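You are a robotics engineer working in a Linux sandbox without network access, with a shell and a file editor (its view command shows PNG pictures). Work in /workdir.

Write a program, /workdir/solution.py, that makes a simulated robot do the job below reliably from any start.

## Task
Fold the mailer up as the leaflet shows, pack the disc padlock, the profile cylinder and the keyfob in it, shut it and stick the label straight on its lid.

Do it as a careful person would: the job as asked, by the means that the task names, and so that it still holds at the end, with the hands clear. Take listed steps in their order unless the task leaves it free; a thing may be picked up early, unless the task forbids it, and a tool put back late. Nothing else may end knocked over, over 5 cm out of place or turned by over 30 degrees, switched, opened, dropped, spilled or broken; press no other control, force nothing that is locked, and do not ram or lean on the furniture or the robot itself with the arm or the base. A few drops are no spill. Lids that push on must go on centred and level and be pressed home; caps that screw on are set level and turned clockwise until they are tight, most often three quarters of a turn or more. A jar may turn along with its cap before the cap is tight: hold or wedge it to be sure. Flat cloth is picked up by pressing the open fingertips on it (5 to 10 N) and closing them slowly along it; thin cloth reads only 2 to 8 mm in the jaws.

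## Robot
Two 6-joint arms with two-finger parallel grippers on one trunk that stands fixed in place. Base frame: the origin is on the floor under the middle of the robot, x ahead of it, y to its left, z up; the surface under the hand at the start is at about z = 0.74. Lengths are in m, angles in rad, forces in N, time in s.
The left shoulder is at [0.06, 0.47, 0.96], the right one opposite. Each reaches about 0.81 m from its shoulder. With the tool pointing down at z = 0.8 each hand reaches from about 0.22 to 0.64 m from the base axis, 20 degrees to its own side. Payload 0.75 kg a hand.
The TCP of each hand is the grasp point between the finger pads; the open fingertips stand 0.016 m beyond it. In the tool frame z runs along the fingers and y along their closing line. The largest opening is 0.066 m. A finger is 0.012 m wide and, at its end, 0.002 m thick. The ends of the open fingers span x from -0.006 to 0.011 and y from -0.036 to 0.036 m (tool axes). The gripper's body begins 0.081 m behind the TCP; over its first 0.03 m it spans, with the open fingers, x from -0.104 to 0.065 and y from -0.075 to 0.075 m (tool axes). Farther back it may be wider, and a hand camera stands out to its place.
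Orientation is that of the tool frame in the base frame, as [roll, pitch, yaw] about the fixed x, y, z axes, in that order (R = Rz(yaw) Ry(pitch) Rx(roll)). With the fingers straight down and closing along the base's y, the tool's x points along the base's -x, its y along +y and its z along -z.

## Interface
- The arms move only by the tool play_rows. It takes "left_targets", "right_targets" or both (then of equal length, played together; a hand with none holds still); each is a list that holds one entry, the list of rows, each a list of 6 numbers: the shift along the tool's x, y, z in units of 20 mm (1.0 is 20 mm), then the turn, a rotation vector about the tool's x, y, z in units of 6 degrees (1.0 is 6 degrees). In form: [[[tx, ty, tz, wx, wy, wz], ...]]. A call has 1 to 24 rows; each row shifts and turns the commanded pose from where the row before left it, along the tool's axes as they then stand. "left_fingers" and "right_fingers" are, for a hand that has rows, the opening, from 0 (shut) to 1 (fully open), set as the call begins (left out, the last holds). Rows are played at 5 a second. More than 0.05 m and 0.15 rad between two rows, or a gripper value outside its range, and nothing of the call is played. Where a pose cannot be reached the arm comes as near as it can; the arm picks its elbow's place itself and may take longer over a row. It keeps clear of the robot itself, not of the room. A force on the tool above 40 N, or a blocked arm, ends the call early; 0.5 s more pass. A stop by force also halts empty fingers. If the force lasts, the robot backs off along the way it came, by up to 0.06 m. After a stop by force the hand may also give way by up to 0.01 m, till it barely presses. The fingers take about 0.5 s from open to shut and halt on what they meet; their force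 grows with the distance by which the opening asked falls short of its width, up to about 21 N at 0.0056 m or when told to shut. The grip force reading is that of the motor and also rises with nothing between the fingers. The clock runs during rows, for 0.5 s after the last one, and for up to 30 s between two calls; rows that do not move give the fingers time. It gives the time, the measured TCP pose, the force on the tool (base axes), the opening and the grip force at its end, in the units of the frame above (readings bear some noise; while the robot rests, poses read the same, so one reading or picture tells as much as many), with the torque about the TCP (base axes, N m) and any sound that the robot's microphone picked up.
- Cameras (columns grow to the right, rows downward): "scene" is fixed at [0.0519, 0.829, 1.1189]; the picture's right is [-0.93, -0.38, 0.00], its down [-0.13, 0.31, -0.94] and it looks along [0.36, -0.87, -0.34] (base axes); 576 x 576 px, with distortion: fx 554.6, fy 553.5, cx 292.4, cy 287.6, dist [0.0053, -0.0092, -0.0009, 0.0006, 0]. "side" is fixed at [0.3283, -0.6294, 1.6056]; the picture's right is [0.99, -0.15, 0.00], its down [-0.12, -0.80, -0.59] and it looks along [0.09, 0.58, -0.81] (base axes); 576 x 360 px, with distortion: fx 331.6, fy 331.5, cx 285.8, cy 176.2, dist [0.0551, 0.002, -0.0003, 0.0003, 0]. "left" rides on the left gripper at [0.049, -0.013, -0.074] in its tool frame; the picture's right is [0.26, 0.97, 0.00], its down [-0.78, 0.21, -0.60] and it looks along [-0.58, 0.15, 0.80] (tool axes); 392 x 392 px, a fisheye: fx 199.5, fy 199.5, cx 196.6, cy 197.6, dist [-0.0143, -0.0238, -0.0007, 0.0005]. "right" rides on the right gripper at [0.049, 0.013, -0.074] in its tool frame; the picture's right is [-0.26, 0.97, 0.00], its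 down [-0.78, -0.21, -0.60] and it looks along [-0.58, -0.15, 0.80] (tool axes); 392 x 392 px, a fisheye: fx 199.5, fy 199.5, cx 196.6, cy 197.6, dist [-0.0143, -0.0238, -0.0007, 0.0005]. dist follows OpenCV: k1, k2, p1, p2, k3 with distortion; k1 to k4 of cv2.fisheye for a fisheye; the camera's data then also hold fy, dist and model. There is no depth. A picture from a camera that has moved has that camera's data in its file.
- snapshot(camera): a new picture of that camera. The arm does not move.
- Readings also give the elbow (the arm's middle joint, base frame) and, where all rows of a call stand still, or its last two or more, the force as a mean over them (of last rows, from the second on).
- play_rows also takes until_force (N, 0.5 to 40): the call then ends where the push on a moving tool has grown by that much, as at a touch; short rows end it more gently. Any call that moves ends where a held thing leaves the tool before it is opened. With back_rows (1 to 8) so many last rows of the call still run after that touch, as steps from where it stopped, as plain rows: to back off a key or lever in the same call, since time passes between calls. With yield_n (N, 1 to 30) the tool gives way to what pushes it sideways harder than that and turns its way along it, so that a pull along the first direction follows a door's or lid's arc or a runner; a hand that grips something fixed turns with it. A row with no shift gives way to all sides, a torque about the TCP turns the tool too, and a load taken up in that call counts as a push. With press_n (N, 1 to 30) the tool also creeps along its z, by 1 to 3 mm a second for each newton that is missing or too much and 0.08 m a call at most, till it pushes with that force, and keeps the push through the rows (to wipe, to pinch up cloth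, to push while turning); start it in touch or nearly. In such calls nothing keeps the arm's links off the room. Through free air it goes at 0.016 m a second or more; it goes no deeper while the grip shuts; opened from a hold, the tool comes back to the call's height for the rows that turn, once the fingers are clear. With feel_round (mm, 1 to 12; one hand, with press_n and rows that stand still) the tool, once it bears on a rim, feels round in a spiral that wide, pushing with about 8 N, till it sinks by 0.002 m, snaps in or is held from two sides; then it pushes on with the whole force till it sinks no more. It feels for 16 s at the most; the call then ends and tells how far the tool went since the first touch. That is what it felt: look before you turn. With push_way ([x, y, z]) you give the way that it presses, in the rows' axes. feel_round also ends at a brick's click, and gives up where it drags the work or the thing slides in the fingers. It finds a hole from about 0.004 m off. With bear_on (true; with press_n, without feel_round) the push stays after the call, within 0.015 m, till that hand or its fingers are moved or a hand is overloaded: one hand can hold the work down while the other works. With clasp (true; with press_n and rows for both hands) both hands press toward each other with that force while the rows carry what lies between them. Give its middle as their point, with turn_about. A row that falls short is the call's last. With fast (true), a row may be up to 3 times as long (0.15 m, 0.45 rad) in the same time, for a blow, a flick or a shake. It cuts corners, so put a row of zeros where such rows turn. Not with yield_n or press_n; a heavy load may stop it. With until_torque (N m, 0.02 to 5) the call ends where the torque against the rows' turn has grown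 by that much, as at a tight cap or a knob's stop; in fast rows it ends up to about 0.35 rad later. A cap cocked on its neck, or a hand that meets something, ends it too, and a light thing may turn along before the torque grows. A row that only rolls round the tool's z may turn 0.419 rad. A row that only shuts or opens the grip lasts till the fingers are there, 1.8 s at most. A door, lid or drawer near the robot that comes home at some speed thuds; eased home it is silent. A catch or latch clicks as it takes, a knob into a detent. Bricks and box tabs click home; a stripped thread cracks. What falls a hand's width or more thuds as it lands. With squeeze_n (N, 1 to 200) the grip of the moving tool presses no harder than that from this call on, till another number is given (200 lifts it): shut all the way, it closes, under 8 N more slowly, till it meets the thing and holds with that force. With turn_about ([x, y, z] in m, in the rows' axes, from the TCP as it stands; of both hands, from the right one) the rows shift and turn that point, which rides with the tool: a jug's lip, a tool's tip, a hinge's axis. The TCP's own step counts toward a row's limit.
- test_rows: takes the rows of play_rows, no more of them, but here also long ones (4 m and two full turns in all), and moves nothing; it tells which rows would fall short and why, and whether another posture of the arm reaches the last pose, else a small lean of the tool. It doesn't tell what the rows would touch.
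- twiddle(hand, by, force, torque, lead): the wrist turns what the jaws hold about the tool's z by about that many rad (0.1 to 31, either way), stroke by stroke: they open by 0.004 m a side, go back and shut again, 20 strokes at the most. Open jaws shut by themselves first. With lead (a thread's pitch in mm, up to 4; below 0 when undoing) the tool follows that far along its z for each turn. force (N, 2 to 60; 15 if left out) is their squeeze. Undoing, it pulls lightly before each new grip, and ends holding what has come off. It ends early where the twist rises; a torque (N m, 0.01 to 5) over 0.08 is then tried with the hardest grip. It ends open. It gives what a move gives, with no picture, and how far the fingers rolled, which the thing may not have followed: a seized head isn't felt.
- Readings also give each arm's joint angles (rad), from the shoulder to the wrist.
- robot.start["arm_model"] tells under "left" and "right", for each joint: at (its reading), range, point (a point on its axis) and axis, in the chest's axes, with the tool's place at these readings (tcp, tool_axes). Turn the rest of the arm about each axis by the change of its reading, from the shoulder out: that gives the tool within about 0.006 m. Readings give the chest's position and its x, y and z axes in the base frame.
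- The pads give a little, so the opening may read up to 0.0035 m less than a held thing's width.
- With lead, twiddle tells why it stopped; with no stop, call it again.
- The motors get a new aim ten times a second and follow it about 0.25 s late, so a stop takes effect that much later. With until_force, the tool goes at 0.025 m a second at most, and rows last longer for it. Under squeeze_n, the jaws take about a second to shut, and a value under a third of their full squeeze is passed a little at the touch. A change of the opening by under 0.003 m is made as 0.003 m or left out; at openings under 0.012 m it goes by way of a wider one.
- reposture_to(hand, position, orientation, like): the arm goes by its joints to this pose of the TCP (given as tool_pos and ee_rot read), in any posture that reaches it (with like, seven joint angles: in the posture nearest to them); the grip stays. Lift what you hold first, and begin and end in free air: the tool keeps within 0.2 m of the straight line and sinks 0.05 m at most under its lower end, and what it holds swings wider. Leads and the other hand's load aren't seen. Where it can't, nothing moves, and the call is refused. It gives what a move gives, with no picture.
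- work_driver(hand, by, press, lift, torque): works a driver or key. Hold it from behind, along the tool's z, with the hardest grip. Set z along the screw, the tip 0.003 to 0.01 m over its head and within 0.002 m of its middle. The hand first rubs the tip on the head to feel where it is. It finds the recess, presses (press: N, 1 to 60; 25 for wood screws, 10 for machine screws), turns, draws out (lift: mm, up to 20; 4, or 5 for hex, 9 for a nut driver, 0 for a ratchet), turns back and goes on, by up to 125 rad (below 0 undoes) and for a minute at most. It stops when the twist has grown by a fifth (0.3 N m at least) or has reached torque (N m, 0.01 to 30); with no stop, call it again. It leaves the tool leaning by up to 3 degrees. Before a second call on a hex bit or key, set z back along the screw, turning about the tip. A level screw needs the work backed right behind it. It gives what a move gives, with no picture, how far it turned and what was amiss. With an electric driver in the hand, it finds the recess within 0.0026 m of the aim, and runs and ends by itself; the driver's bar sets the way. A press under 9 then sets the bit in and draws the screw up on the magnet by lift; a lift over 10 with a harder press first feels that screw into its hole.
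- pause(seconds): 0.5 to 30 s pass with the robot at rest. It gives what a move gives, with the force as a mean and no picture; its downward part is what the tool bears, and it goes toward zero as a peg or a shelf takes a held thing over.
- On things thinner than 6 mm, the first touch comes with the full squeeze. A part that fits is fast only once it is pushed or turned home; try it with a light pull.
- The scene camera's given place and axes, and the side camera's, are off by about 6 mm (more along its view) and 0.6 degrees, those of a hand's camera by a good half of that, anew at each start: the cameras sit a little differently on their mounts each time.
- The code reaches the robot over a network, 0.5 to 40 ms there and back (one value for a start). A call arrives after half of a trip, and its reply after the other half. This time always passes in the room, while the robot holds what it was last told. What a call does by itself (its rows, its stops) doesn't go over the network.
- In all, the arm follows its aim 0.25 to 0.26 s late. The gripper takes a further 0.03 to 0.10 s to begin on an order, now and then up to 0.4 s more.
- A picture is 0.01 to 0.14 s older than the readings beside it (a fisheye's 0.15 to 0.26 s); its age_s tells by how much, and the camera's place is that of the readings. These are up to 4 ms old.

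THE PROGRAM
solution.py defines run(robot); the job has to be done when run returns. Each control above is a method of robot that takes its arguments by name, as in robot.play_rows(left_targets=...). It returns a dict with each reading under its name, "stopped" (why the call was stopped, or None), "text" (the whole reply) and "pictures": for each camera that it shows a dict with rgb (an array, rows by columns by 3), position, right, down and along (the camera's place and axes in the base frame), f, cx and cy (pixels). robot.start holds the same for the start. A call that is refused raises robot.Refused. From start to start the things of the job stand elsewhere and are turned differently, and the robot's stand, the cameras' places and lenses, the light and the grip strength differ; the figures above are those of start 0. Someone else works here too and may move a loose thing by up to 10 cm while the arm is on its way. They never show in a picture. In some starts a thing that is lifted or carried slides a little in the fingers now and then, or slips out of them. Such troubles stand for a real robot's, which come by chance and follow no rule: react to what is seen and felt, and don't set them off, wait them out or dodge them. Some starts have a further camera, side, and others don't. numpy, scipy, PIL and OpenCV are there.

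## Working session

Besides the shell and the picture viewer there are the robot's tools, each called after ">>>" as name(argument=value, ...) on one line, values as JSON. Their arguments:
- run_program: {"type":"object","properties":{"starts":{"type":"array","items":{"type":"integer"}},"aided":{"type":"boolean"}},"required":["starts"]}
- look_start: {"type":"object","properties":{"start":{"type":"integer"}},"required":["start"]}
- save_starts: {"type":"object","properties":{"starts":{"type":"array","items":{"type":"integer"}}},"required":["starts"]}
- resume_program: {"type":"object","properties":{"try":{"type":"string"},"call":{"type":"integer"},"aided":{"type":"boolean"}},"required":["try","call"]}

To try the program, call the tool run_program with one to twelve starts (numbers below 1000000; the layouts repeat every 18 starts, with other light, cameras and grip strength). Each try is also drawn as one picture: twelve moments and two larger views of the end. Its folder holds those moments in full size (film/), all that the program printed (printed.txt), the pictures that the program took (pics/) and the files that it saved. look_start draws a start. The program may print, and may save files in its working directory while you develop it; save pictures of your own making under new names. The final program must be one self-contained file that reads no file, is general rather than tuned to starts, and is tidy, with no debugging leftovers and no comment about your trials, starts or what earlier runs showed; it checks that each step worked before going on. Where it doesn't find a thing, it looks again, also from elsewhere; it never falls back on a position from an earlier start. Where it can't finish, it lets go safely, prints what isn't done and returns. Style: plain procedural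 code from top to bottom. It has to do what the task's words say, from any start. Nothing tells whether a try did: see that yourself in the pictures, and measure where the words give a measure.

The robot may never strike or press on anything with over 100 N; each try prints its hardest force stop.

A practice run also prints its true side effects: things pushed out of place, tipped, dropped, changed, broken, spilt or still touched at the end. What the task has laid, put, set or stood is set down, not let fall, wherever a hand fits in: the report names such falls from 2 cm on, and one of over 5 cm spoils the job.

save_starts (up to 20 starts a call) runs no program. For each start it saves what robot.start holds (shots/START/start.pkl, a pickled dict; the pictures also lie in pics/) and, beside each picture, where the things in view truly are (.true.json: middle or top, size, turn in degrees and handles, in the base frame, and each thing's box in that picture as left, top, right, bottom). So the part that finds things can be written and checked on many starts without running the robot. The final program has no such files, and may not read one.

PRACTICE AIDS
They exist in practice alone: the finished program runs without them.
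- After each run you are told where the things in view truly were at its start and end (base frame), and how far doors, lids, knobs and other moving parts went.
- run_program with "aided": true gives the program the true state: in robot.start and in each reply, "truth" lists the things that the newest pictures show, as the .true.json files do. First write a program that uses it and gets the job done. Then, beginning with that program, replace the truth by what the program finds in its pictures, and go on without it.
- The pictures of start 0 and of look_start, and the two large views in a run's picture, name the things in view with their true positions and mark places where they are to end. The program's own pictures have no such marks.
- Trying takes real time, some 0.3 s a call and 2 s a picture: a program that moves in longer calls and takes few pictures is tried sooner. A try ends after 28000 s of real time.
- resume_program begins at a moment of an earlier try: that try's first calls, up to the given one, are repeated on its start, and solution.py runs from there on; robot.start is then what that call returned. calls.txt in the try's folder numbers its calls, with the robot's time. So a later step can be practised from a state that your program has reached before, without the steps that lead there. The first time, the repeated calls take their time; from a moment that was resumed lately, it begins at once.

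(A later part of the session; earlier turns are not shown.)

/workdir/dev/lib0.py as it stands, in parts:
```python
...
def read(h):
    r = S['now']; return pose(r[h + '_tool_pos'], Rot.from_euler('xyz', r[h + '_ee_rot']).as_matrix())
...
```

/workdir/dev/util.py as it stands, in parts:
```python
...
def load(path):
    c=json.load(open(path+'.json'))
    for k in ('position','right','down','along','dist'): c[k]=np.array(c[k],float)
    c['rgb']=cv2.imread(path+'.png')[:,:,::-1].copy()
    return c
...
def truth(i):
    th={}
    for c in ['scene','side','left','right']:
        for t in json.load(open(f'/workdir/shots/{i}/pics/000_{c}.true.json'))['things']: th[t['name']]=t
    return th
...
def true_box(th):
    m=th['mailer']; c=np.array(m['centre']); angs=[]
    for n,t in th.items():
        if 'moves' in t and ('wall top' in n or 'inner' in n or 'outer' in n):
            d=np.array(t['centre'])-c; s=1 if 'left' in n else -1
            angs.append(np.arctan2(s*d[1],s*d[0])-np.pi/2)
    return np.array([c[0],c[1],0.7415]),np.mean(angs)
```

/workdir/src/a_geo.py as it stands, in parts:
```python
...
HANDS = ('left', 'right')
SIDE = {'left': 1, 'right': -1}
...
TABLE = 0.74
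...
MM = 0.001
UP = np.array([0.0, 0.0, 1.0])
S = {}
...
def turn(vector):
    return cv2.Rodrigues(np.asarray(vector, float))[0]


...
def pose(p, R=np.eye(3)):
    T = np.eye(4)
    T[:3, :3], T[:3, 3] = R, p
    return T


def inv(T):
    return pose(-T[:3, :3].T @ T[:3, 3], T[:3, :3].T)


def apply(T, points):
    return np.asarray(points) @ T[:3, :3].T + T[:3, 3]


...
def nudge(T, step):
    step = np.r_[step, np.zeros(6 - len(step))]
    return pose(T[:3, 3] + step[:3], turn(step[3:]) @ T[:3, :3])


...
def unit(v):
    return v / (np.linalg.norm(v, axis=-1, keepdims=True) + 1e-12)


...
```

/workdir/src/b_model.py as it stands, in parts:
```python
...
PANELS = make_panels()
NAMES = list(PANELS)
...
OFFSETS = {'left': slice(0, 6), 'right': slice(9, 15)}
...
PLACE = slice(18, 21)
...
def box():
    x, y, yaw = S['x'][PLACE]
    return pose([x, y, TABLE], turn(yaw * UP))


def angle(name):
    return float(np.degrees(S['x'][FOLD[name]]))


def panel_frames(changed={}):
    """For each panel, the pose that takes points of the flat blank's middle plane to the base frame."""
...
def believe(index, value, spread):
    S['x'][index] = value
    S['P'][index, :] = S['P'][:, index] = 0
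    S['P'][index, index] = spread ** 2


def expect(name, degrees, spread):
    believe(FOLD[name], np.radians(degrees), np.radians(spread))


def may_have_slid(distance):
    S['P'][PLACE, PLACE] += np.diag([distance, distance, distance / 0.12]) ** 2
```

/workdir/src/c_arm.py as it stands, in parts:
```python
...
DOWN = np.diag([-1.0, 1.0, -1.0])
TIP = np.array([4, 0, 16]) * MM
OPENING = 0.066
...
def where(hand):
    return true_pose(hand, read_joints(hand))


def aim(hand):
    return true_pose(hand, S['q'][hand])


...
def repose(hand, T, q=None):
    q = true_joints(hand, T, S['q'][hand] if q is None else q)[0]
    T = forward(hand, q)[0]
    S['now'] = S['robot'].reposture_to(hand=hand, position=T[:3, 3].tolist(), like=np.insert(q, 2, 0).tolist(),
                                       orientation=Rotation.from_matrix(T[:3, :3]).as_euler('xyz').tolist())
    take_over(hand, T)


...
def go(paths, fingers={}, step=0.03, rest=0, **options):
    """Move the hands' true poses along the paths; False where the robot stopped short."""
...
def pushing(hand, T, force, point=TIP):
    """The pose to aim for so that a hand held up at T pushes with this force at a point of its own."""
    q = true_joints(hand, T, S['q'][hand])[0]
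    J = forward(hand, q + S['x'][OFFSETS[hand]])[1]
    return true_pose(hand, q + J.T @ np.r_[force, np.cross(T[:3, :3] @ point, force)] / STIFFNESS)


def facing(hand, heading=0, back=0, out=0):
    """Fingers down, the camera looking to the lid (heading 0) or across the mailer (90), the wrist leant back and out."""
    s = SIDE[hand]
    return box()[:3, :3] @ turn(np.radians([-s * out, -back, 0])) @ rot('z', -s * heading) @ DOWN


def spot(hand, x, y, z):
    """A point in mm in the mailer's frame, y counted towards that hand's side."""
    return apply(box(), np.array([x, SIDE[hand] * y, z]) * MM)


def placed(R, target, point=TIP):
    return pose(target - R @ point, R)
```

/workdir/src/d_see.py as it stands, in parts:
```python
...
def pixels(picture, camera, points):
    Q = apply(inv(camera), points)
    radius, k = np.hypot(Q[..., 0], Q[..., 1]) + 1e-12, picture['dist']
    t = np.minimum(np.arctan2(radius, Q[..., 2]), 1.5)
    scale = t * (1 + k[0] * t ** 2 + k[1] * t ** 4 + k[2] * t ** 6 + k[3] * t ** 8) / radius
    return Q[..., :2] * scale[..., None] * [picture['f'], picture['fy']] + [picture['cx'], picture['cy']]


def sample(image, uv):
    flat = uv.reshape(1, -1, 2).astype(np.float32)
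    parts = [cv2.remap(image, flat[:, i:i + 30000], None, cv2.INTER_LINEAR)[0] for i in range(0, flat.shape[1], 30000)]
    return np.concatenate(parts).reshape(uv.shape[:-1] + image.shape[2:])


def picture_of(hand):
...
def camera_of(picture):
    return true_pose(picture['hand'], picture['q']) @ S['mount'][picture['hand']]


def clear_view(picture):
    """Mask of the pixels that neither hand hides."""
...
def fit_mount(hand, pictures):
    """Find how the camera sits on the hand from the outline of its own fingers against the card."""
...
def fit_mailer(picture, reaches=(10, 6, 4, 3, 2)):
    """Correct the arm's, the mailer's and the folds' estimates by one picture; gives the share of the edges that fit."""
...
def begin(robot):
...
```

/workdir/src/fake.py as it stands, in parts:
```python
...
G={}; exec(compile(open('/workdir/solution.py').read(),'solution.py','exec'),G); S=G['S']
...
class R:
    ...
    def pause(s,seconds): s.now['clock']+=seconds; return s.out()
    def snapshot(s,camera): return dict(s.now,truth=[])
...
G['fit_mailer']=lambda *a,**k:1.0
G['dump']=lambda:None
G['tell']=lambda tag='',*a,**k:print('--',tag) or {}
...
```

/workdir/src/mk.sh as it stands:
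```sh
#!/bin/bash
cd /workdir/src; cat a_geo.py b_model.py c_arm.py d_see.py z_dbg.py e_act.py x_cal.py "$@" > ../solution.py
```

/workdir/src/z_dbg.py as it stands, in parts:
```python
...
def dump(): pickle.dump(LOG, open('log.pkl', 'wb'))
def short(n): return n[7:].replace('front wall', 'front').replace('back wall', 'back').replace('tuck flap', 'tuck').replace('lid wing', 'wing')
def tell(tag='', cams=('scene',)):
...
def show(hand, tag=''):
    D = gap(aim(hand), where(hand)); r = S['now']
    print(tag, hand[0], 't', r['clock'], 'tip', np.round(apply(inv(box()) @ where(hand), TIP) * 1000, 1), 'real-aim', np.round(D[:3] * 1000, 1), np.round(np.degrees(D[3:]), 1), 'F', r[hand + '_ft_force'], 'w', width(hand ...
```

```bash
cd /workdir/src; cat >> d_see.py <<'E'


GRID = np.stack(np.meshgrid(np.arange(0, 0.8, 0.004), np.arange(-0.6, 0.6, 0.004), indexing='ij'), -1)


def search_blank(pictures):
    """Match the flat blank's outline to the table as seen from above; gives how much of it was seen in place."""
    votes = np.zeros(GRID.shape[:2], np.float32)
    for picture in pictures:
        uv = pixels(picture, camera_of(picture), np.dstack([GRID, np.full(votes.shape, TABLE)]))
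        red, green, blue = np.moveaxis(sample(picture['rgb'].astype(np.float32), uv), -1, 0)
        votes += np.where((red > 1.15 * blue + 8) & (red > green), 1, -1) * sample(clear_view(picture), uv)
    votes, best = np.pad(np.sign(votes), 90), (-1,)
    for yaw in np.radians(np.arange(-90, 91, 3)):
        shape = np.zeros((181, 181), np.uint8)
        for _, _, _, outline in PANELS.values():
            cv2.fillPoly(shape, [np.round(outline @ turn(yaw * UP)[:2, :2].T / 0.004 + 90).astype(np.int32)[:, ::-1].copy()], 1)
        shape = 2 * np.float32(shape) - cv2.dilate(shape, np.ones((21, 21), np.uint8))
        scores = cv2.matchTemplate(votes, shape, cv2.TM_CCORR) / abs(shape).sum()
        best = max(best, (scores.max(), *GRID[np.unravel_index(scores.argmax(), scores.shape)], yaw))
    believe(np.arange(len(S['x']))[PLACE][0], best[1], 0.03)
    S['x'][PLACE] = best[1:]
    return best[0]
E
python3 - <<'E'
s=open('/workdir/src/d_see.py').read()
s=s.replace("    believe(np.arange(len(S['x']))[PLACE][0], best[1], 0.03)\n","")
open('/workdir/src/d_see.py','w').write(s)
s=open('/workdir/src/fake.py').read()
s=s.replace("G['dump']=","G['search_blank']=lambda p:(S['x'].__setitem__(G['PLACE'],G['true_place'](start['truth'])),1.0)[1]\nG['dump']=")
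open('/workdir/src/fake.py','w').write(s)
E
cat > e_act.py <<'E'


# ---------------------------------------------------------------- working the card

def leading(R, direction, opening=0.0):
    """The corner of the fingertips that is foremost in that direction."""
    x, y, _ = np.tanh(6 * R.T @ direction)
    return TIP + [x * 0.0055, y * (opening / 2 + 0.001), 0]


def crease(name, changed={}):
    """A point on the panel's crease and the crease's direction."""
    frame = panel_frames(changed)[name]
    return apply(frame, PANELS[name][1]), frame[:3, :3] @ PANELS[name][2]


def on_panel(name, degrees, x, y, lift=0.0):
    """Where the blank's point (x, y), lifted off the card's middle plane, is with the panel folded so far (mm)."""
    return apply(panel_frames({name: degrees})[name], np.array([x, y, lift]) * MM)


def hold(hand, R, target, force=14):
    """Press the mailer to the table with shut fingers."""
    tip = leading(R, -UP)
    T = placed(R, target, tip)
    go({hand: [nudge(T, UP * 0.09), nudge(T, UP * 0.004)]}, {hand: 0})
    go({hand: [T, pushing(hand, T, -UP * force, tip)]}, step=0.004)
    S['held'][hand] = T


def let_go(hand, rise=0.09):
    T = S['held'].pop(hand)
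    go({hand: [T, nudge(T, UP * 0.004), nudge(T, UP * rise)]})


def flick(hand, name, x, y, R, degrees, force=5):
    """Raise a panel that lies flat by the friction of a fingertip against its edge."""
    point, axis = crease(name)
    edge = on_panel(name, 0, x, y, -0.5)
    outward = unit(edge - point - axis * ((edge - point) @ axis))
    tip = TIP + [0, np.sign(R[:, 1] @ outward) * OPENING / 2, 0]
    T = placed(R, edge, tip)
    go({hand: [nudge(T, outward * 0.006 + UP * 0.05), nudge(T, outward * 0.005 + UP * 0.004)]}, {hand: OPENING})
    go({hand: [pushing(hand, nudge(T, outward * 0.004), -UP * 1.5, tip), pushing(hand, T, -UP * 1.5 - outward * force, tip)]}, step=0.004, rest=1)
    path = []
    for a in np.r_[2, 4, np.linspace(8, degrees, int(degrees / 6))]:
        radial = turn(axis * np.radians(a)) @ outward
        T = placed(R, on_panel(name, a, x, y, -0.5), tip)
        path.append(pushing(hand, T, -radial * force + np.cross(axis, radial) * 1.0, tip))
    go({hand: path})
    tell('flicked')
    go({hand: [T, nudge(T, radial * 0.012), nudge(T, radial * 0.012 + UP * 0.02)]})
    expect(name, degrees * 0.52 - 3, 8)


def sweep(hand, name, x, y, start, end, stances):
    """Poses in which the shut fingertips bear on the panel's outer face at the blank's point (x, y) as it folds.
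    Each stance is a fold angle with the hand's heading and its leans back and out."""
    poses, stances = [], np.array(stances, float)
    for a in np.linspace(start, end, int(abs(end - start) / 8) + 2):
        R = facing(hand, *[np.interp(a, stances[:, 0], column) for column in stances.T[1:]])
        poses.append(placed(R, on_panel(name, a, x, y, -1.5), leading(R, panel_frames({name: a})[name][:3, 2])))
    return poses


def wait(seconds):
    S['now'] = S['robot'].pause(seconds=seconds)
E
cat > x_cal.py <<'E'


def calibrate(robot):
    begin(robot); S['held'] = {}
    for hand, s in SIDE.items(): repose(hand, pose([0.33, s * 0.17, 0.99], DOWN))
    print('search', search_blank([picture_of(hand) for hand in HANDS]), S['x'][PLACE])
    go({hand: pose([0.36, s * 0.3, 0.95], DOWN) for hand, s in SIDE.items()})
    c = box()[:3, 3]
    for hand, s in SIDE.items():
        pictures = []
        for x, y, z, heading, out, opening in ((0.08, 0.05, 0.19, 0, 10, 0.066), (0.10, 0.10, 0.15, 90, 0, 0.066), (0.06, 0.13, 0.08, 90, 30, 0.033), (0.06, 0.16, 0.08, 0, 35, 0.066)):
            go({hand: pose(c + [x, s * y, z], box()[:3, :3].T @ facing(hand, heading, 0, out))}, {hand: opening}, rest=2)
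            pictures.append(picture_of(hand))
        fit_mount(hand, pictures)
        print(hand, [round(float(fit_mailer(p, (30, 25, 15, 8, 5, 3, 2) if k < 2 else (15, 8, 5, 3, 2))), 2) for k, p in enumerate(pictures)], np.round(np.degrees(S['x'][OFFSETS[hand]]), 1))
        go({hand: [nudge(aim(hand), UP * 0.05), pose([0.38, s * 0.25, 0.92], DOWN)]})
def look(hand, T=None, reaches=(12, 8, 5, 3, 2)):
    if T is not None: go({hand: T}, rest=2)
    share = fit_mailer(picture_of(hand), reaches)
    print('look', hand, round(float(share), 2), np.round(S['x'][PLACE], 4), {n: round(angle(n)) for n in NAMES if abs(angle(n)) > 1})
def drag(x, y, yaw, at=(95, 125)):
    start = S['x'][PLACE].copy(); grips = {}
    for hand in HANDS: grips[hand] = placed(box()[:3, :3].T @ facing(hand, 0, 0, 10), spot(hand, at[0], at[1], 3))
    go({h: [nudge(T, UP * 0.05), nudge(T, UP * 0.004)] for h, T in grips.items()}, {h: 0 for h in HANDS})
    go({h: [T, pushing(h, T, -UP * 8)] for h, T in grips.items()}, step=0.004)
    local = {h: inv(box()) @ T for h, T in grips.items()}; paths = {h: [] for h in HANDS}
    for t in np.linspace(0, 1, 9)[1:]:
        S['x'][PLACE] = start + t * (np.array([x, y, yaw]) - start)
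        for h in HANDS: paths[h].append(pushing(h, box() @ local[h], -UP * 8))
    go(paths, step=0.015)
    for h in HANDS: show(h, 'dragged')
    go({h: [box() @ T, nudge(box() @ T, UP * 0.005), nudge(box() @ T, UP * 0.06)] for h, T in local.items()})
    may_have_slid(0.008)
E
cat > x9.py <<'E'
BACK = [(0, 90, 0, 42), (20, 90, 0, 55), (40, 90, -5, 65), (60, 90, -18, 65), (90, 90, -25, 57), (120, 90, -20, 45), (150, 90, -10, 30)]
def run(robot):
    calibrate(robot)
    hold('right', facing('right', 90, 0, 35), spot('right', 170, 40, 3))
    flick('left', 'left wing', 200, 150.6, facing('left', 0, 0, 25), 80); tell('released')
    let_go('right')
    hold('right', facing('right', 90, 0, 30), spot('right', -25, 60, 3))
    R = facing('left', 90, 0, 42); low = leading(R, -UP)
    go({'left': [placed(R, spot('left', 145, 190, 90), low)]}, {'left': 0})
    go({'left': [placed(R, spot('left', 145, 160, 20), low), placed(R, spot('left', 145, 135, 2.5), low), placed(R, spot('left', 140, 100, 2.5), low)]}, step=0.015); tell('under')
    path = sweep('left', 'back', 137, 85, 8, 92, BACK)
    go({'left': path}); show('left'); tell('92', ('scene', 'side')); wait(10)
    path = sweep('left', 'back', 137, 85, 92, 35, BACK)
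    go({'left': path}); tell('back')
    let_go('right')
    hold('right', facing('right', 90, 0, 42), spot('right', -10, 165, 3))
    go({'left': sweep('left', 'back', 125, 85, 35, 120, BACK)}); tell('120')
    go({'left': sweep('left', 'back', 125, 85, 120, 152, BACK)}); show('left'); tell('152', ('scene', 'side')); wait(15); tell('held')
    go({'left': sweep('left', 'back', 125, 85, 152, 70, BACK)}); tell('back')
    dump()
E
./mk.sh x9.py; python3 fake.py 8 | grep -v '^--'
```

```text
search 1.0 [ 0.304  -0.038  -0.0698]
left [1.0, 1.0, 1.0, 1.0] [0. 0. 0. 0. 0. 0.]
right [1.0, 1.0, 1.0, 1.0] [0. 0. 0. 0. 0. 0.]
calls 34 time 102.4
```

>>> run_program(starts=[8], aided=true)

```text
start 8: the program ran to its end; ended at 111 s after 55 calls; force stops 0; side effects: order box right side is still touched; picture: runs/015_start8/film.png
truly, at the start (base frame, m): mailer middle [0.304, -0.038, 0.741], turned -94.0 degrees; disc padlock middle [0.332, 0.377, 0.749], turned 69.0 degrees; mailer inside top [0.308, -0.039, 0.743], turned -94.0 degrees; profile cylinder middle [0.631, 0.297, 0.748], turned -52.0 degrees; keyfob middle [0.565, 0.172, 0.748], turned 8.0 degrees; label middle [0.455, -0.367, 0.815], turned -82.0 degrees; mailer left inner wall middle [0.318, 0.171, 0.741], turned to 0.0 degrees (shut 90.0, open 0.0); mailer left back ear middle [0.406, 0.083, 0.741], turned to 0.0 degrees (shut 90.0, open 0.0); mailer left wall top middle [0.315, 0.135, 0.741], turned to 0.0 degrees (shut 90.0, open 0.0); mailer left outer wall middle [0.313, 0.098, 0.741], turned to 0.0 degrees (shut 90.0, open 0.0); mailer left lid wing middle [0.5, 0.066, 0.741], turned to 0.0 degrees (shut 90.0, open 0.0); mailer right outer wall middle [0.295,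 -0.175, 0.741], turned to 0.0 degrees (shut 90.0, open 0.0); mailer right back ear middle [0.389, -0.172, 0.741], turned to 0.0 degrees (shut 90.0, open 0.0); mailer back wall middle [0.399, -0.044, 0.741], turned to -0.0 degrees (shut 90.0, open 0.0); mailer right wall top middle [0.293, -0.212, 0.741], turned to 0.0 degrees (shut 90.0, open 0.0); mailer right front ear middle [0.202, -0.159, 0.741], turned to -0.0 degrees (shut 90.0, open 0.0)
truly, at the end (base frame, m): mailer middle [0.305, -0.038, 0.742], turned -94.0 degrees; disc padlock middle [0.332, 0.377, 0.749], turned 69.0 degrees; mailer inside top [0.309, -0.038, 0.743], turned -94.0 degrees; profile cylinder middle [0.631, 0.297, 0.748], turned -52.0 degrees; keyfob middle [0.565, 0.172, 0.748], turned 8.0 degrees; label middle [0.455, -0.367, 0.815], turned -82.0 degrees; mailer right wall top middle [0.293, -0.211, 0.741], turned to 0.6 degrees (shut 90.0, open 0.0); mailer right outer wall middle [0.296, -0.174, 0.741], turned to -0.1 degrees (shut 90.0, open 0.0); mailer right inner wall middle [0.29, -0.247, 0.742], turned to -0.0 degrees (shut 90.0, open 0.0); mailer left back ear middle [0.408, 0.083, 0.742], turned to 0.0 degrees (shut 90.0, open 0.0); mailer right front ear middle [0.203, -0.158, 0.742], turned to 0.0 degrees (shut 90.0, open 0.0); mailer right back ear middle [0.39, -0.172, 0.742], turned to 0.0 degrees (shut 90.0, open 0.0); mailer left outer wall middle [0.315, 0.099, 0.742], turned to -0.0 degrees (shut 90.0, open 0.0); mailer back wall middle [0.4, -0.045, 0.742], turned to -0.0 degrees (shut 90.0, open 0.0); mailer left lid wing middle [0.502, 0.065, 0.742], turned to 0.0 degrees (shut 90.0, open 0.0); mailer left wall top middle [0.318, 0.136, 0.742], turned to -0.0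 degrees (shut 90.0, open 0.0)
truly, parts that move: mailer left inner wall turns from 90 (shut) to 0 (open) degrees: 0 at the start, 0 to 0 on the way, -0 at the end; mailer left back ear turns from 90 (shut) to 0 (open) degrees: 0 at the start, 0 to 0 on the way, 0 at the end; mailer left wall top turns from 90 (shut) to 0 (open) degrees: 0 at the start, 0 to 0 on the way, -0 at the end; mailer left outer wall turns from 90 (shut) to 0 (open) degrees: 0 at the start, 0 to 0 on the way, -0 at the end; mailer left lid wing turns from 90 (shut) to 0 (open) degrees: 0 at the start, 0 to 0 on the way, 0 at the end; mailer right outer wall turns from 90 (shut) to 0 (open) degrees: 0 at the start, -0.1 to 0 on the way, -0.1 at the end; mailer right back ear turns from 90 (shut) to 0 (open) degrees: 0 at the start, 0 to 0 on the way, 0 at the end; mailer back wall turns from 90 (shut) to 0 (open) degrees: -0 at the start, -0 to -0 on the way, -0 at the end
search 0.74958277 [ 0.308  -0.06   -0.0524]
left [1.0, 0.98, 0.88, 0.96] [ 0.2  0.2  0.3 -4.5  0.9 -1.4]
right [0.99, 0.95, 0.94, 0.96] [-0.1 -0.3  0.2  3.2 -1.9 -3. ]
flicked t 51.2 [0.305, -0.038, 0.742] -94.0 0 {}
released t 52.6 [0.305, -0.038, 0.742] -94.0 0 {}
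under t 65.4 [0.305, -0.037, 0.741] -94.0 0 {}
 l t 68.5 tip [62.1 80.9 81. ] real-aim [-0.1 -1.1  0.5] [-0.2 -0.   0. ] F [9.9, -5.5, -6.3] w 0.0
92 t 68.5 [0.305, -0.037, 0.741] -94.0 0 {}
back t 81.5 [0.305, -0.037, 0.741] -94.0 0 {}
120 t 90.1 [0.305, -0.038, 0.742] -94.0 0 {}
 l t 91.9 tip [ 7.8 80.  34.1] real-aim [ 0.5 -0.2 -1.1] [-0.2  0.1 -0.2] F [6.8, -7.4, -6.7] w 0.0
152 t 91.9 [0.305, -0.038, 0.742] -94.0 0 {}
held t 107.5 [0.305, -0.038, 0.742] -94.0 0 {}
back t 110.5 [0.305, -0.038, 0.742] -94.0 0 {}
```

```bash
cd /workdir; cat > dev/lg.py <<'E'
import sys,pickle,numpy as np,glob
G={}; d=glob.glob(f'/workdir/runs/{sys.argv[1]}*')[int(sys.argv[4]) if len(sys.argv)>4 else 0]; exec(open(d+'/solution.py').read(),G); S=G['S']
L=pickle.load(open(d+'/log.pkl','rb')); t0,t1=float(sys.argv[2]),float(sys.argv[3])
for e in L:
    if e[0]=='picture': S.update(e[2])
    if e[0]=='move' and t0<=e[1]['clock']<=t1:
        S['now']=e[1]; S['q']=e[2]
        for h in G['HANDS']: G['show'](h)
    if e[0]=='truth' and t0<=e[3]<=t1: print(e[3],{k:v for k,v in e[1].items() if abs(v)>0.5})
E
python3 dev/lg.py 015 40 53; ls runs/015_start8/film; grep -h "wing" shots/8/pics/*.true.json | python3 -c "
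import sys,json
for l in sys.stdin:
    pass
"; python3 -c "
import sys; sys.path.insert(0,'dev'); from util import *
th=truth(8); c,a=true_box(th)
for n,t in th.items():
    if 'moves' in t: print(n, (Rz(a).T@(np.array(t['centre'])-c)*1000).round(), [(Rz(a).T@(np.array(h)-c)*1000).round() for h in t.get('handles',[])])"
```

```text
 l t 41.7 tip [ 55.5 284.9 170.7] real-aim [1.1 1.1 6.8] [-0.5 -0.7  0.3] F [2.7, -2.7, -2.4] w 0.0661
 r t 41.7 tip [159.  -41.8   0.1] real-aim [13.3  9.2 22.5] [ 2.3 -2.4 -0.9] F [1.3, 2.0, 18.3] w 0.0
 l t 44.3 tip [198.8 126.7  21.1] real-aim [-1.1  1.1  2.2] [0.1 0.2 0. ] F [1.7, -0.1, 2.6] w 0.0661
 r t 44.3 tip [159.  -41.8   0.2] real-aim [13.3  9.2 22.6] [ 2.1 -2.3 -0.9] F [0.1, 2.4, 17.5] w 0.0
 l t 47.5 tip [199.8 119.1  14.1] real-aim [20.3 25.  -1.6] [0.8 0.3 3.4] F [-6.7, 13.7, 6.4] w 0.0661
 r t 47.5 tip [159.2 -43.1   0. ] real-aim [13.5  8.  22.4] [ 2.  -2.1 -0.9] F [1.7, 1.3, 20.2] w 0.0
 l t 51.2 tip [188.6  65.3  66.7] real-aim [-0.4  0.9  1.6] [-0.1 -0.1 -0.2] F [-14.9, 12.5, 0.8] w 0.0661
 r t 51.2 tip [159.3 -43.3   0.1] real-aim [13.6  7.7 22.5] [ 2.1 -2.1 -0.9] F [2.9, 1.7, 19.6] w 0.0
51.2 {}
 l t 52.6 tip [204.9  75.3 108.7] real-aim [4.8 0.2 3.8] [-0.1 -0.1  0.4] F [16.9, -11.2, -2.4] w 0.0661
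 r t 52.6 tip [159.3 -43.3   0.1] real-aim [13.6  7.7 22.5] [ 2.1 -2.1 -0.8] F [2.4, 2.1, 20.2] w 0.0
52.6 {}
00_0s.png
01_13s.png
02_26s.png
03_39s.png
04_51s.png
05_53s.png
06_65s.png
07_79s.png
08_87s.png
09_92s.png
10_108s.png
11_111s.png
mailer left inner wall [  0. 209.  -1.] [array([ -0., 235.,  -1.])]
mailer left back ear [ 94. 127.  -1.] [array([ 89., 149.,  -1.])]
mailer left wall top [ -0. 173.  -1.] []
mailer left outer wall [  0. 136.  -1.] []
mailer left lid wing [189. 117.  -1.] [array([201., 141.,  -1.])]
mailer right outer wall [  -0. -137.   -1.] []
mailer right back ear [  94. -128.   -1.] [array([  90., -149.,   -1.])]
mailer back wall [95.  0. -1.] []
mailer right wall top [   0. -174.   -1.] []
mailer right front ear [ -94. -127.   -1.] [array([ -89., -150.,   -1.])]
```

```bash
cd /workdir/src; cat > x10.py <<'E'
def snap(hand, tag):
    p = S['robot'].snapshot(camera=hand)['pictures'][hand]; cv2.imwrite(tag + '.png', p['rgb'][:, :, ::-1])
def run(robot):
    calibrate(robot)
    hold('right', facing('right', 90, 0, 35), spot('right', 170, 40, 3))
    hand, name, x, y, R, force = 'left', 'left wing', 200, 150.6, facing('left', 0, 0, 25), 5
    point, axis = crease(name)
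    edge = on_panel(name, 0, x, y, -0.5)
    outward = unit(edge - point - axis * ((edge - point) @ axis))
    tip = TIP + [0, np.sign(R[:, 1] @ outward) * OPENING / 2, 0]
    T = placed(R, edge, tip)
    go({hand: [nudge(T, outward * 0.006 + UP * 0.05), nudge(T, outward * 0.005 + UP * 0.004)]}, {hand: OPENING}, rest=2); snap(hand, 's0'); show(hand)
    go({hand: [pushing(hand, nudge(T, outward * 0.004), -UP * 1.5, tip)]}, step=0.004, rest=2); snap(hand, 's1'); show(hand)
    go({hand: [pushing(hand, T, -UP * 1.5 - outward * force, tip)]}, step=0.004, rest=2); snap(hand, 's2'); show(hand)
    for k, a in enumerate((2, 4, 8, 14, 20)):
        radial = turn(axis * np.radians(a)) @ outward
        T = placed(R, on_panel(name, a, x, y, -0.5), tip)
        go({hand: pushing(hand, T, -radial * force + np.cross(axis, radial) * 1.0, tip)}, rest=2); snap(hand, 's%d' % (k + 3)); show(hand); tell(str(a), ('left',))
E
./mk.sh x10.py
```

```text
(no output)
```

>>> run_program(starts=[8], aided=true)

```text
start 8: the program ran to its end; ended at 55 s after 46 calls; force stops 0; side effects: order box lid is still touched; order box left dust is still touched; picture: runs/016_start8/film.png
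truly, at the start (base frame, m): mailer middle [0.304, -0.038, 0.741], turned -94.0 degrees; disc padlock middle [0.332, 0.377, 0.749], turned 69.0 degrees; mailer inside top [0.308, -0.039, 0.743], turned -94.0 degrees; profile cylinder middle [0.631, 0.297, 0.748], turned -52.0 degrees; keyfob middle [0.565, 0.172, 0.748], turned 8.0 degrees; label middle [0.455, -0.367, 0.815], turned -82.0 degrees; mailer left inner wall middle [0.318, 0.171, 0.741], turned to 0.0 degrees (shut 90.0, open 0.0); mailer left back ear middle [0.406, 0.083, 0.741], turned to 0.0 degrees (shut 90.0, open 0.0); mailer left wall top middle [0.315, 0.135, 0.741], turned to 0.0 degrees (shut 90.0, open 0.0); mailer left outer wall middle [0.313, 0.098, 0.741], turned to 0.0 degrees (shut 90.0, open 0.0); mailer left lid wing middle [0.5, 0.066, 0.741], turned to 0.0 degrees (shut 90.0, open 0.0); mailer right outer wall middle [0.295, -0.175, 0.741], turned to 0.0 degrees (shut 90.0, open 0.0); mailer right back ear middle [0.389, -0.172, 0.741], turned to 0.0 degrees (shut 90.0, open 0.0); mailer back wall middle [0.399, -0.044, 0.741], turned to -0.0 degrees (shut 90.0, open 0.0); mailer right wall top middle [0.293, -0.212, 0.741], turned to 0.0 degrees (shut 90.0, open 0.0); mailer right front ear middle [0.202, -0.159, 0.741], turned to -0.0 degrees (shut 90.0, open 0.0)
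truly, at the end (base frame, m): mailer middle [0.305, -0.038, 0.742], turned -94.0 degrees; disc padlock middle [0.332, 0.377, 0.749], turned 69.0 degrees; mailer inside top [0.309, -0.038, 0.743], turned -94.0 degrees; profile cylinder middle [0.631, 0.297, 0.748], turned -52.0 degrees; keyfob middle [0.565, 0.172, 0.748], turned 8.0 degrees; label middle [0.455, -0.367, 0.815], turned -82.0 degrees; mailer left lid wing middle [0.502, 0.064, 0.749], turned to 18.3 degrees (shut 90.0, open 0.0); mailer lid middle [0.493, -0.051, 0.741], turned to 0.0 degrees (shut 90.0, open 0.0); mailer right lid wing middle [0.485, -0.168, 0.742], turned to 0.1 degrees (shut 90.0, open 0.0); mailer back wall middle [0.4, -0.044, 0.741], turned to -0.0 degrees (shut 90.0, open 0.0); mailer tuck flap middle [0.582, -0.058, 0.741], turned to 0.0 degrees (shut 90.0, open 0.0); mailer right back ear middle [0.389, -0.172, 0.742], turned to 0.0 degrees (shut 90.0, open 0.0); mailer left back ear middle [0.408, 0.083, 0.742], turned to 0.0 degrees (shut 90.0, open 0.0); mailer right outer wall middle [0.295, -0.174, 0.742], turned to 0.0 degrees (shut 90.0, open 0.0); mailer left outer wall middle [0.315, 0.099, 0.742], turned to -0.0 degrees (shut 90.0, open 0.0); mailer left wall top middle [0.317, 0.136, 0.742], turned to -0.0 degrees (shut 90.0, open 0.0)
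truly, parts that move: mailer left inner wall turns from 90 (shut) to 0 (open) degrees: 0 at the start, 0 to 0 on the way, -0 at the end; mailer left back ear turns from 90 (shut) to 0 (open) degrees: 0 at the start, 0 to 0 on the way, 0 at the end; mailer left wall top turns from 90 (shut) to 0 (open) degrees: 0 at the start, 0 to 0 on the way, -0 at the end; mailer left outer wall turns from 90 (shut) to 0 (open) degrees: 0 at the start, 0 to 0 on the way, -0 at the end; mailer left lid wing turns from 90 (shut) to 0 (open) degrees: 0 at the start, 0 to 18.3 on the way, 18.3 at the end; mailer right outer wall turns from 90 (shut) to 0 (open) degrees: 0 at the start, 0 to 0 on the way, 0 at the end; mailer right back ear turns from 90 (shut) to 0 (open) degrees: 0 at the start, 0 to 0 on the way, 0 at the end; mailer back wall turns from 90 (shut) to 0 (open) degrees: -0 at the start, -0 to -0 on the way, -0 at the end
search 0.748331 [ 0.308  -0.06   -0.0524]
left [1.0, 0.97, 0.91, 0.95] [ 0.2  0.1  0.3 -4.5  0.9 -1.5]
right [0.99, 0.95, 0.93, 0.97] [-0.1 -0.3  0.2  3.2 -1.9 -3. ]
 l t 44.8 tip [198.2 126.6  19.4] real-aim [-1.7  1.1  0.4] [-0.2  0.2  0. ] F [3.1, -0.9, 2.8] w 0.0661
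 l t 46.2 tip [200.1 125.2  14.3] real-aim [ 1.3 -0.3  2. ] [-0.4 -0.   0.5] F [-12.4, 8.5, 3.2] w 0.0661
 l t 49.2 tip [199.8 119.6  14.6] real-aim [20.4 25.5 -1.1] [0.7 0.1 3.3] F [-13.2, 17.9, 6.0] w 0.0661
 l t 50.4 tip [199.7 119.4  16.4] real-aim [18.9 26.8 -5.5] [1.  0.6 2.9] F [8.4, 2.4, -6.6] w 0.0661
2 t 50.4 [0.305, -0.038, 0.742] -94.0 0 {'left wing': 2}
 l t 51.6 tip [199.4 119.3  17.5] real-aim [18.8 26.7 -6.1] [1.3 0.4 2.5] F [1.2, 6.7, -7.4] w 0.0661
4 t 51.6 [0.305, -0.038, 0.742] -94.0 0 {'left wing': 3}
 l t 52.8 tip [199.8 119.2  20.9] real-aim [19.6 26.9 -6.1] [1.2 0.3 2.6] F [3.4, 5.4, -6.7] w 0.0661
8 t 52.8 [0.305, -0.038, 0.742] -94.0 0 {'left wing': 6}
 l t 54.0 tip [200.4 117.5  29.3] real-aim [20.5 26.2 -2.7] [ 0.9 -0.1  2.8] F [12.4, 0.8, -5.6] w 0.0661
14 t 54.0 [0.305, -0.038, 0.742] -94.0 0 {'left wing': 14}
 l t 55.2 tip [200.2 116.4  32.9] real-aim [20.6 26.2 -4. ] [ 0.9 -0.4  2.5] F [5.0, 5.0, -7.0] w 0.0661
20 t 55.2 [0.305, -0.038, 0.742] -94.0 0 {'left wing': 18}
```

```bash
cd /workdir/src; cat > x10.py <<'E'
def trial(hand, name, x, y, R, force, down, angles, rest):
    point, axis = crease(name)
    edge = on_panel(name, 0, x, y, -0.5)
    outward = unit(edge - point - axis * ((edge - point) @ axis))
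    tip = TIP + [0, np.sign(R[:, 1] @ outward) * OPENING / 2, 0]
    T = T0 = placed(R, edge, tip)
    go({hand: [nudge(T, outward * 0.006 + UP * 0.03), nudge(T, outward * 0.005 + UP * 0.004)]}, {hand: OPENING})
    go({hand: [pushing(hand, nudge(T, outward * 0.004), -UP * down, tip), pushing(hand, T, -UP * down - outward * force, tip)]}, step=0.004, rest=rest)
    d = (apply(where(hand), tip) - edge) * 1000
    path = []
    for a in angles:
        radial = turn(axis * np.radians(a)) @ outward
        T = placed(R, on_panel(name, a, x, y, -0.5), tip)
        path.append(pushing(hand, T, -radial * force + np.cross(axis, radial) * 1.0, tip))
    go({hand: path})
    t = {short(x['name']): x.get('now') for x in S['robot'].snapshot(camera=hand)['truth']}
    go({hand: [T, nudge(T, radial * 0.012), nudge(T, radial * 0.012 + UP * 0.02)]})
    go({hand: [nudge(T0, -outward * 0.01 + UP * 0.03), nudge(T0, -outward * 0.01 - UP * 0.001), nudge(T0, -outward * 0.01 + UP * 0.03)]})
    return '(%.1f %.1f|%s)' % (d @ outward, d[2], t.get(name))
def run(robot):
    calibrate(robot)
    hold('right', facing('right', 90, 0, 35), spot('right', 170, 40, 3))
    for lean in (25, 15):
      for force, down, angles, rest in ((5, 1.5, (2, 4, 8), 1), (5, 1.5, (0, 0, 1, 2, 3, 4, 5, 6, 7, 8), 3), (5, 0, (2, 4, 8), 1), (8, 1.5, (2, 4, 8), 1), (3, 0.5, (1, 2, 3, 4, 6, 8), 1)):
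        print(lean, force, down, len(angles), *[trial('left', 'left wing', x, 150.6, facing('left', 0, 0, lean), force, down, angles, rest) for x in (192, 200, 212)])
E
./mk.sh x10.py; sed -i 's/^def run(robot):/def run(robot):/' x10.py
```

```text
(no output)
```

>>> run_program(starts=[8,0], aided=true)

```text
start 8: the program ran to its end; ended at 308 s after 205 calls; force stops 0; side effects: order box lid is still touched; picture: runs/017_start8/film.png
truly, at the start (base frame, m): mailer middle [0.304, -0.038, 0.741], turned -94.0 degrees; disc padlock middle [0.332, 0.377, 0.749], turned 69.0 degrees; mailer inside top [0.308, -0.039, 0.743], turned -94.0 degrees; profile cylinder middle [0.631, 0.297, 0.748], turned -52.0 degrees; keyfob middle [0.565, 0.172, 0.748], turned 8.0 degrees; label middle [0.455, -0.367, 0.815], turned -82.0 degrees; mailer left inner wall middle [0.318, 0.171, 0.741], turned to 0.0 degrees (shut 90.0, open 0.0); mailer left back ear middle [0.406, 0.083, 0.741], turned to 0.0 degrees (shut 90.0, open 0.0); mailer left wall top middle [0.315, 0.135, 0.741], turned to 0.0 degrees (shut 90.0, open 0.0); mailer left outer wall middle [0.313, 0.098, 0.741], turned to 0.0 degrees (shut 90.0, open 0.0); mailer left lid wing middle [0.5, 0.066, 0.741], turned to 0.0 degrees (shut 90.0, open 0.0); mailer right outer wall middle [0.295, -0.175, 0.741], turned to 0.0 degrees (shut 90.0, open 0.0); mailer right back ear middle [0.389, -0.172, 0.741], turned to 0.0 degrees (shut 90.0, open 0.0); mailer back wall middle [0.399, -0.044, 0.741], turned to -0.0 degrees (shut 90.0, open 0.0); mailer right wall top middle [0.293, -0.212, 0.741], turned to 0.0 degrees (shut 90.0, open 0.0); mailer right front ear middle [0.202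, -0.159, 0.741], turned to -0.0 degrees (shut 90.0, open 0.0)
truly, at the end (base frame, m): mailer middle [0.314, -0.03, 0.742], turned -99.0 degrees; disc padlock middle [0.332, 0.377, 0.749], turned 69.0 degrees; mailer inside top [0.318, -0.031, 0.743], turned -99.0 degrees; profile cylinder middle [0.631, 0.297, 0.748], turned -52.0 degrees; keyfob middle [0.565, 0.172, 0.748], turned 8.0 degrees; label middle [0.455, -0.367, 0.815], turned -82.0 degrees; mailer lid middle [0.5, -0.06, 0.741], turned to 0.0 degrees (shut 90.0, open 0.0); mailer left lid wing middle [0.519, 0.056, 0.741], turned to 0.0 degrees (shut 90.0, open 0.0); mailer right lid wing middle [0.482, -0.175, 0.742], turned to 0.1 degrees (shut 90.0, open 0.0); mailer back wall middle [0.408, -0.045, 0.741], turned to -0.0 degrees (shut 90.0, open 0.0); mailer left back ear middle [0.426, 0.081, 0.742], turned to 0.0 degrees (shut 90.0, open 0.0); mailer tuck flap middle [0.588, -0.073, 0.742], turned to 0.0 degrees (shut 90.0, open 0.0); mailer right back ear middle [0.386, -0.171, 0.742], turned to 0.1 degrees (shut 90.0, open 0.0); mailer right outer wall middle [0.292, -0.166, 0.742], turned to 0.0 degrees (shut 90.0, open 0.0); mailer left outer wall middle [0.335, 0.105, 0.742], turned to 0.0 degrees (shut 90.0, open 0.0); mailer left wall top middle [0.341, 0.141, 0.742], turned to -0.0 degrees (shut 90.0, open 0.0)
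truly, parts that move: mailer left inner wall turns from 90 (shut) to 0 (open) degrees: 0 at the start, 0 to 0 on the way, -0 at the end; mailer left back ear turns from 90 (shut) to 0 (open) degrees: 0 at the start, 0 to 0 on the way, 0 at the end; mailer left wall top turns from 90 (shut) to 0 (open) degrees: 0 at the start, 0 to 0 on the way, -0 at the end; mailer left outer wall turns from 90 (shut) to 0 (open) degrees: 0 at the start, 0 to 0 on the way, 0 at the end; mailer left lid wing turns from 90 (shut) to 0 (open) degrees: 0 at the start, 0 to 10.6 on the way, 0 at the end; mailer right outer wall turns from 90 (shut) to 0 (open) degrees: 0 at the start, 0 to 0 on the way, 0 at the end; mailer right back ear turns from 90 (shut) to 0 (open) degrees: 0 at the start, 0 to 0.1 on the way, 0.1 at the end; mailer back wall turns from 90 (shut) to 0 (open) degrees: -0 at the start, -0 to -0 on the way, -0 at the end
search 0.74958277 [ 0.308  -0.06   -0.0524]
left [1.0, 0.97, 0.89, 0.95] [ 0.2  0.2  0.3 -4.6  0.9 -1.3]
right [1.0, 0.95, 0.95, 0.97] [-0.  -0.3  0.1  3.2 -1.9 -2.9]
25 5 1.5 3 (-1.1 -0.7|9.1) (-1.6 -0.9|5.2) (-2.7 -0.9|6.5)
25 5 1.5 10 (-2.7 -0.6|7.7) (-3.4 -1.0|7.3) (-4.1 -0.9|6.7)
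25 5 0 3 (-4.2 -0.3|5.7) (-5.1 -0.7|7.6) (-6.3 -0.9|5.1)
25 8 1.5 3 (-42.7 2.6|0.0) (-6.3 -0.6|5.9) (-7.4 -0.4|6.9)
25 3 0.5 6 (-5.8 -0.7|0.2) (-6.0 -1.0|7.4) (-6.8 -0.9|7.6)
15 5 1.5 3 (-7.5 -1.4|8.0) (-7.2 -1.3|6.6) (-7.8 -1.3|6.9)
15 5 1.5 10 (-10.5 -1.1|7.5) (-7.8 -0.9|8.4) (-8.7 -1.4|9.2)
15 5 0 3 (-13.3 -0.6|7.6) (-8.3 -0.9|8.7) (-8.6 -0.9|8.2)
15 8 1.5 3 (-16.6 -1.1|7.6) (-11.2 -0.8|5.4) (-9.5 -0.9|10.6)
15 3 0.5 6 (-16.2 0.8|0.0) (-11.3 -0.6|0.6) (-9.0 -1.3|6.6)

start 0: the program ran to its end; ended at 334 s after 205 calls; force stops 2, the hardest at 40 N; side effects: none; picture: runs/017_start0/film.png
truly, at the start (base frame, m): mailer middle [0.303, -0.057, 0.741], turned -99.0 degrees; disc padlock middle [0.339, 0.295, 0.749], turned 136.0 degrees; mailer inside top [0.307, -0.058, 0.743], turned -99.0 degrees; profile cylinder middle [0.463, 0.396, 0.748], turned 71.0 degrees; keyfob middle [0.546, 0.231, 0.748], turned -11.0 degrees; label middle [0.437, -0.392, 0.815], turned -122.0 degrees; mailer right outer wall middle [0.282, -0.193, 0.741], turned to 0.0 degrees (shut 90.0, open 0.0); mailer right back ear middle [0.376, -0.197, 0.741], turned to 0.0 degrees (shut 90.0, open 0.0); mailer back wall middle [0.397, -0.072, 0.741], turned to -0.0 degrees (shut 90.0, open 0.0); mailer right wall top middle [0.277, -0.229, 0.741], turned to 0.0 degrees (shut 90.0, open 0.0); mailer left inner wall middle [0.335, 0.151, 0.741], turned to 0.0 degrees (shut 90.0, open 0.0); mailer right front ear middle [0.191, -0.169, 0.741], turned to -0.0 degrees (shut 90.0, open 0.0); mailer front wall middle [0.209, -0.043, 0.741], turned to 0.0 degrees (shut 90.0, open 0.0); mailer right inner wall middle [0.271, -0.265, 0.741], turned to 0.0 degrees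 (shut 90.0, open 0.0); mailer left wall top middle [0.33, 0.115, 0.741], turned to 0.0 degrees (shut 90.0, open 0.0); mailer right lid wing middle [0.472, -0.201, 0.741], turned to 0.0 degrees (shut 90.0, open 0.0)
truly, at the end (base frame, m): mailer middle [0.305, -0.056, 0.742], turned -99.0 degrees; disc padlock middle [0.339, 0.295, 0.749], turned 136.0 degrees; mailer inside top [0.309, -0.057, 0.743], turned -99.0 degrees; profile cylinder middle [0.463, 0.396, 0.748], turned 71.0 degrees; keyfob middle [0.546, 0.231, 0.748], turned -11.0 degrees; label middle [0.437, -0.392, 0.815], turned -122.0 degrees; mailer lid middle [0.491, -0.087, 0.741], turned to 0.0 degrees (shut 90.0, open 0.0); mailer right lid wing middle [0.473, -0.202, 0.742], turned to 0.1 degrees (shut 90.0, open 0.0); mailer back wall middle [0.399, -0.072, 0.742], turned to -0.0 degrees (shut 90.0, open 0.0); mailer right back ear middle [0.377, -0.197, 0.742], turned to 0.0 degrees (shut 90.0, open 0.0); mailer tuck flap middle [0.58, -0.101, 0.742], turned to 0.0 degrees (shut 90.0, open 0.0); mailer left lid wing middle [0.51, 0.029, 0.742], turned to 0.5 degrees (shut 90.0, open 0.0); mailer left back ear middle [0.418, 0.054, 0.742], turned to 0.0 degrees (shut 90.0, open 0.0); mailer right outer wall middle [0.283, -0.191, 0.742], turned to 0.0 degrees (shut 90.0, open 0.0); mailer right wall top middle [0.277, -0.228, 0.742], turned to -0.0 degrees (shut 90.0, open 0.0); mailer right inner wall middle [0.271, -0.264, 0.742], turned to -0.0 degrees (shut 90.0, open 0.0)
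truly, parts that move: mailer right outer wall turns from 90 (shut) to 0 (open) degrees: 0 at the start, 0 to 0 on the way, 0 at the end; mailer right back ear turns from 90 (shut) to 0 (open) degrees: 0 at the start, 0 to 0 on the way, 0 at the end; mailer back wall turns from 90 (shut) to 0 (open) degrees: -0 at the start, -0 to -0 on the way, -0 at the end; mailer right wall top turns from 90 (shut) to 0 (open) degrees: 0 at the start, 0 to 0 on the way, -0 at the end; mailer left inner wall turns from 90 (shut) to 0 (open) degrees: 0 at the start, 0 to 0 on the way, -0 at the end; mailer right front ear turns from 90 (shut) to 0 (open) degrees: -0 at the start, -0 to -0 on the way, -0 at the end; mailer front wall turns from 90 (shut) to 0 (open) degrees: 0 at the start, 0 to 0 on the way, 0 at the end; mailer right inner wall turns from 90 (shut) to 0 (open) degrees: 0 at the start, 0 to 0 on the way, -0 at the end
95] 0.1273 [0.7  1.22 0.03 0.24 1.6  0.56]
   UNREACHABLE left [0.521 0.029 0.882] 0.0332 [0.69 1.22 0.03 0.24 1.6  0.55]
   UNREACHABLE left [0.525 0.033 0.853] 0.0665 [0.69 1.22 0.03 0.24 1.59 0.54]
   UNREACHABLE left [0.528 0.036 0.824] 0.0999 [0.68 1.22 0.03 0.24 1.58 0.53]
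   UNREACHABLE left [0.532 0.039 0.795] 0.1334 [0.67 1.22 0.03 0.24 1.57 0.52]
   UNREACHABLE left [0.532 0.038 0.769] 0.1496 [0.67 1.22 0.03 0.24 1.64 0.54]
   NEAR LIMIT/JUMP left [0.67 1.22 0.03 0.24 1.64 0.54]
   NEAR LIMIT/JUMP left [0.68 1.22 0.03 0.24 1.63 0.54]
   NEAR LIMIT/JUMP left [0.68 1.22 0.03 0.24 1.63 0.54]
   NEAR LIMIT/JUMP left [0.69 1.22 0.03 0.24 1.62 0.54]
   NEAR LIMIT/JUMP left [0.69 1.22 0.03 0.24 1.62 0.54]
   NEAR LIMIT/JUMP left [0.7  1.22 0.03 0.24 1.61 0.54]
   NEAR LIMIT/JUMP left [0.7  1.22 0.03 0.24 1.6  0.54]
   NEAR LIMIT/JUMP left [0.71 1.22 0.03 0.25 1.6  0.54]
   NEAR LIMIT/JUMP left [0.71 1.22 0.03 0.25 1.59 0.54]
   NEAR LIMIT/JUMP left [0.72 1.22 0.03 0.25 1.59 0.53]
   NEAR LIMIT/JUMP left [0.72 1.22 0.03 0.25 1.58 0.53]
   NEAR LIMIT/JUMP left [0.72 1.22 0.03 0.25 1.58 0.53]
   NEAR LIMIT/JUMP left [0.72 1.22 0.03 0.25 1.58 0.53]
   NEAR LIMIT/JUMP left [0.72 1.22 0.03 0.25 1.57 0.53]
   NEAR LIMIT/JUMP left [0.72 1.22 0.03 0.25 1.56 0.53]
   UNREACHABLE left [0.519 0.016 0.886] 0.0296 [0.71 1.22 0.03 0.25 1.57 0.53]
   UNREACHABLE left [0.522 0.02  0.858] 0.0608 [0.7  1.22 0.03 0.24 1.57 0.53]
   UNREACHABLE left [0.525 0.025 0.83 ] 0.092 [0.69 1.22 0.03 0.24 1.57 0.53]
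   UNREACHABLE left [0.528 0.029 0.801] 0.1234 [0.69 1.22 0.03 0.24 1.57 0.53]
   UNREACHABLE left [0.531 0.033 0.773] 0.155 [0.68 1.22 0.03 0.24 1.57 0.53]
   UNREACHABLE left [0.533 0.045 0.775] 0.138 [0.66 1.22 0.03 0.24 1.68 0.54]
   UNREACHABLE left [0.533 0.045 0.795] 0.1257 [0.66 1.22 0.03 0.24 1.62 0.52]
   NEAR LIMIT/JUMP left [0.67 1.2  0.17 0.24 1.53 0.51]
   UNREACHABLE left [0.53  0.035 0.852] 0.0075 [0.68 1.22 0.03 0.24 1.65 0.54]
   UNREACHABLE left [0.53  0.029 0.824] 0.0323 [0.69 1.22 0.03 0.23 1.66 0.55]
   UNREACHABLE left [0.53  0.024 0.795] 0.0418 [0.69 1.22 0.03 0.23 1.6  0.55]
   UNREACHABLE left [0.53  0.024 0.78 ] 0.1132 [0.69 1.09 0.55 0.24 1.26 0.47]
   UNREACHABLE left [0.53  0.024 0.764] 0.1256 [0.69 1.11 0.57 0.24 1.22 0.46]
   UNREACHABLE left [0.53  0.024 0.78 ] 0.1059 [0.69 1.08 0.57 0.24 1.25 0.47]
   UNREACHABLE left [0.53  0.024 0.795] 0.0865 [0.69 1.06 0.57 0.24 1.27 0.47]
15 3 0.5 6 (-25.9 27.1|0.5) (-33.9 92.4|0.5) (-23.2 162.9|0.5)
```

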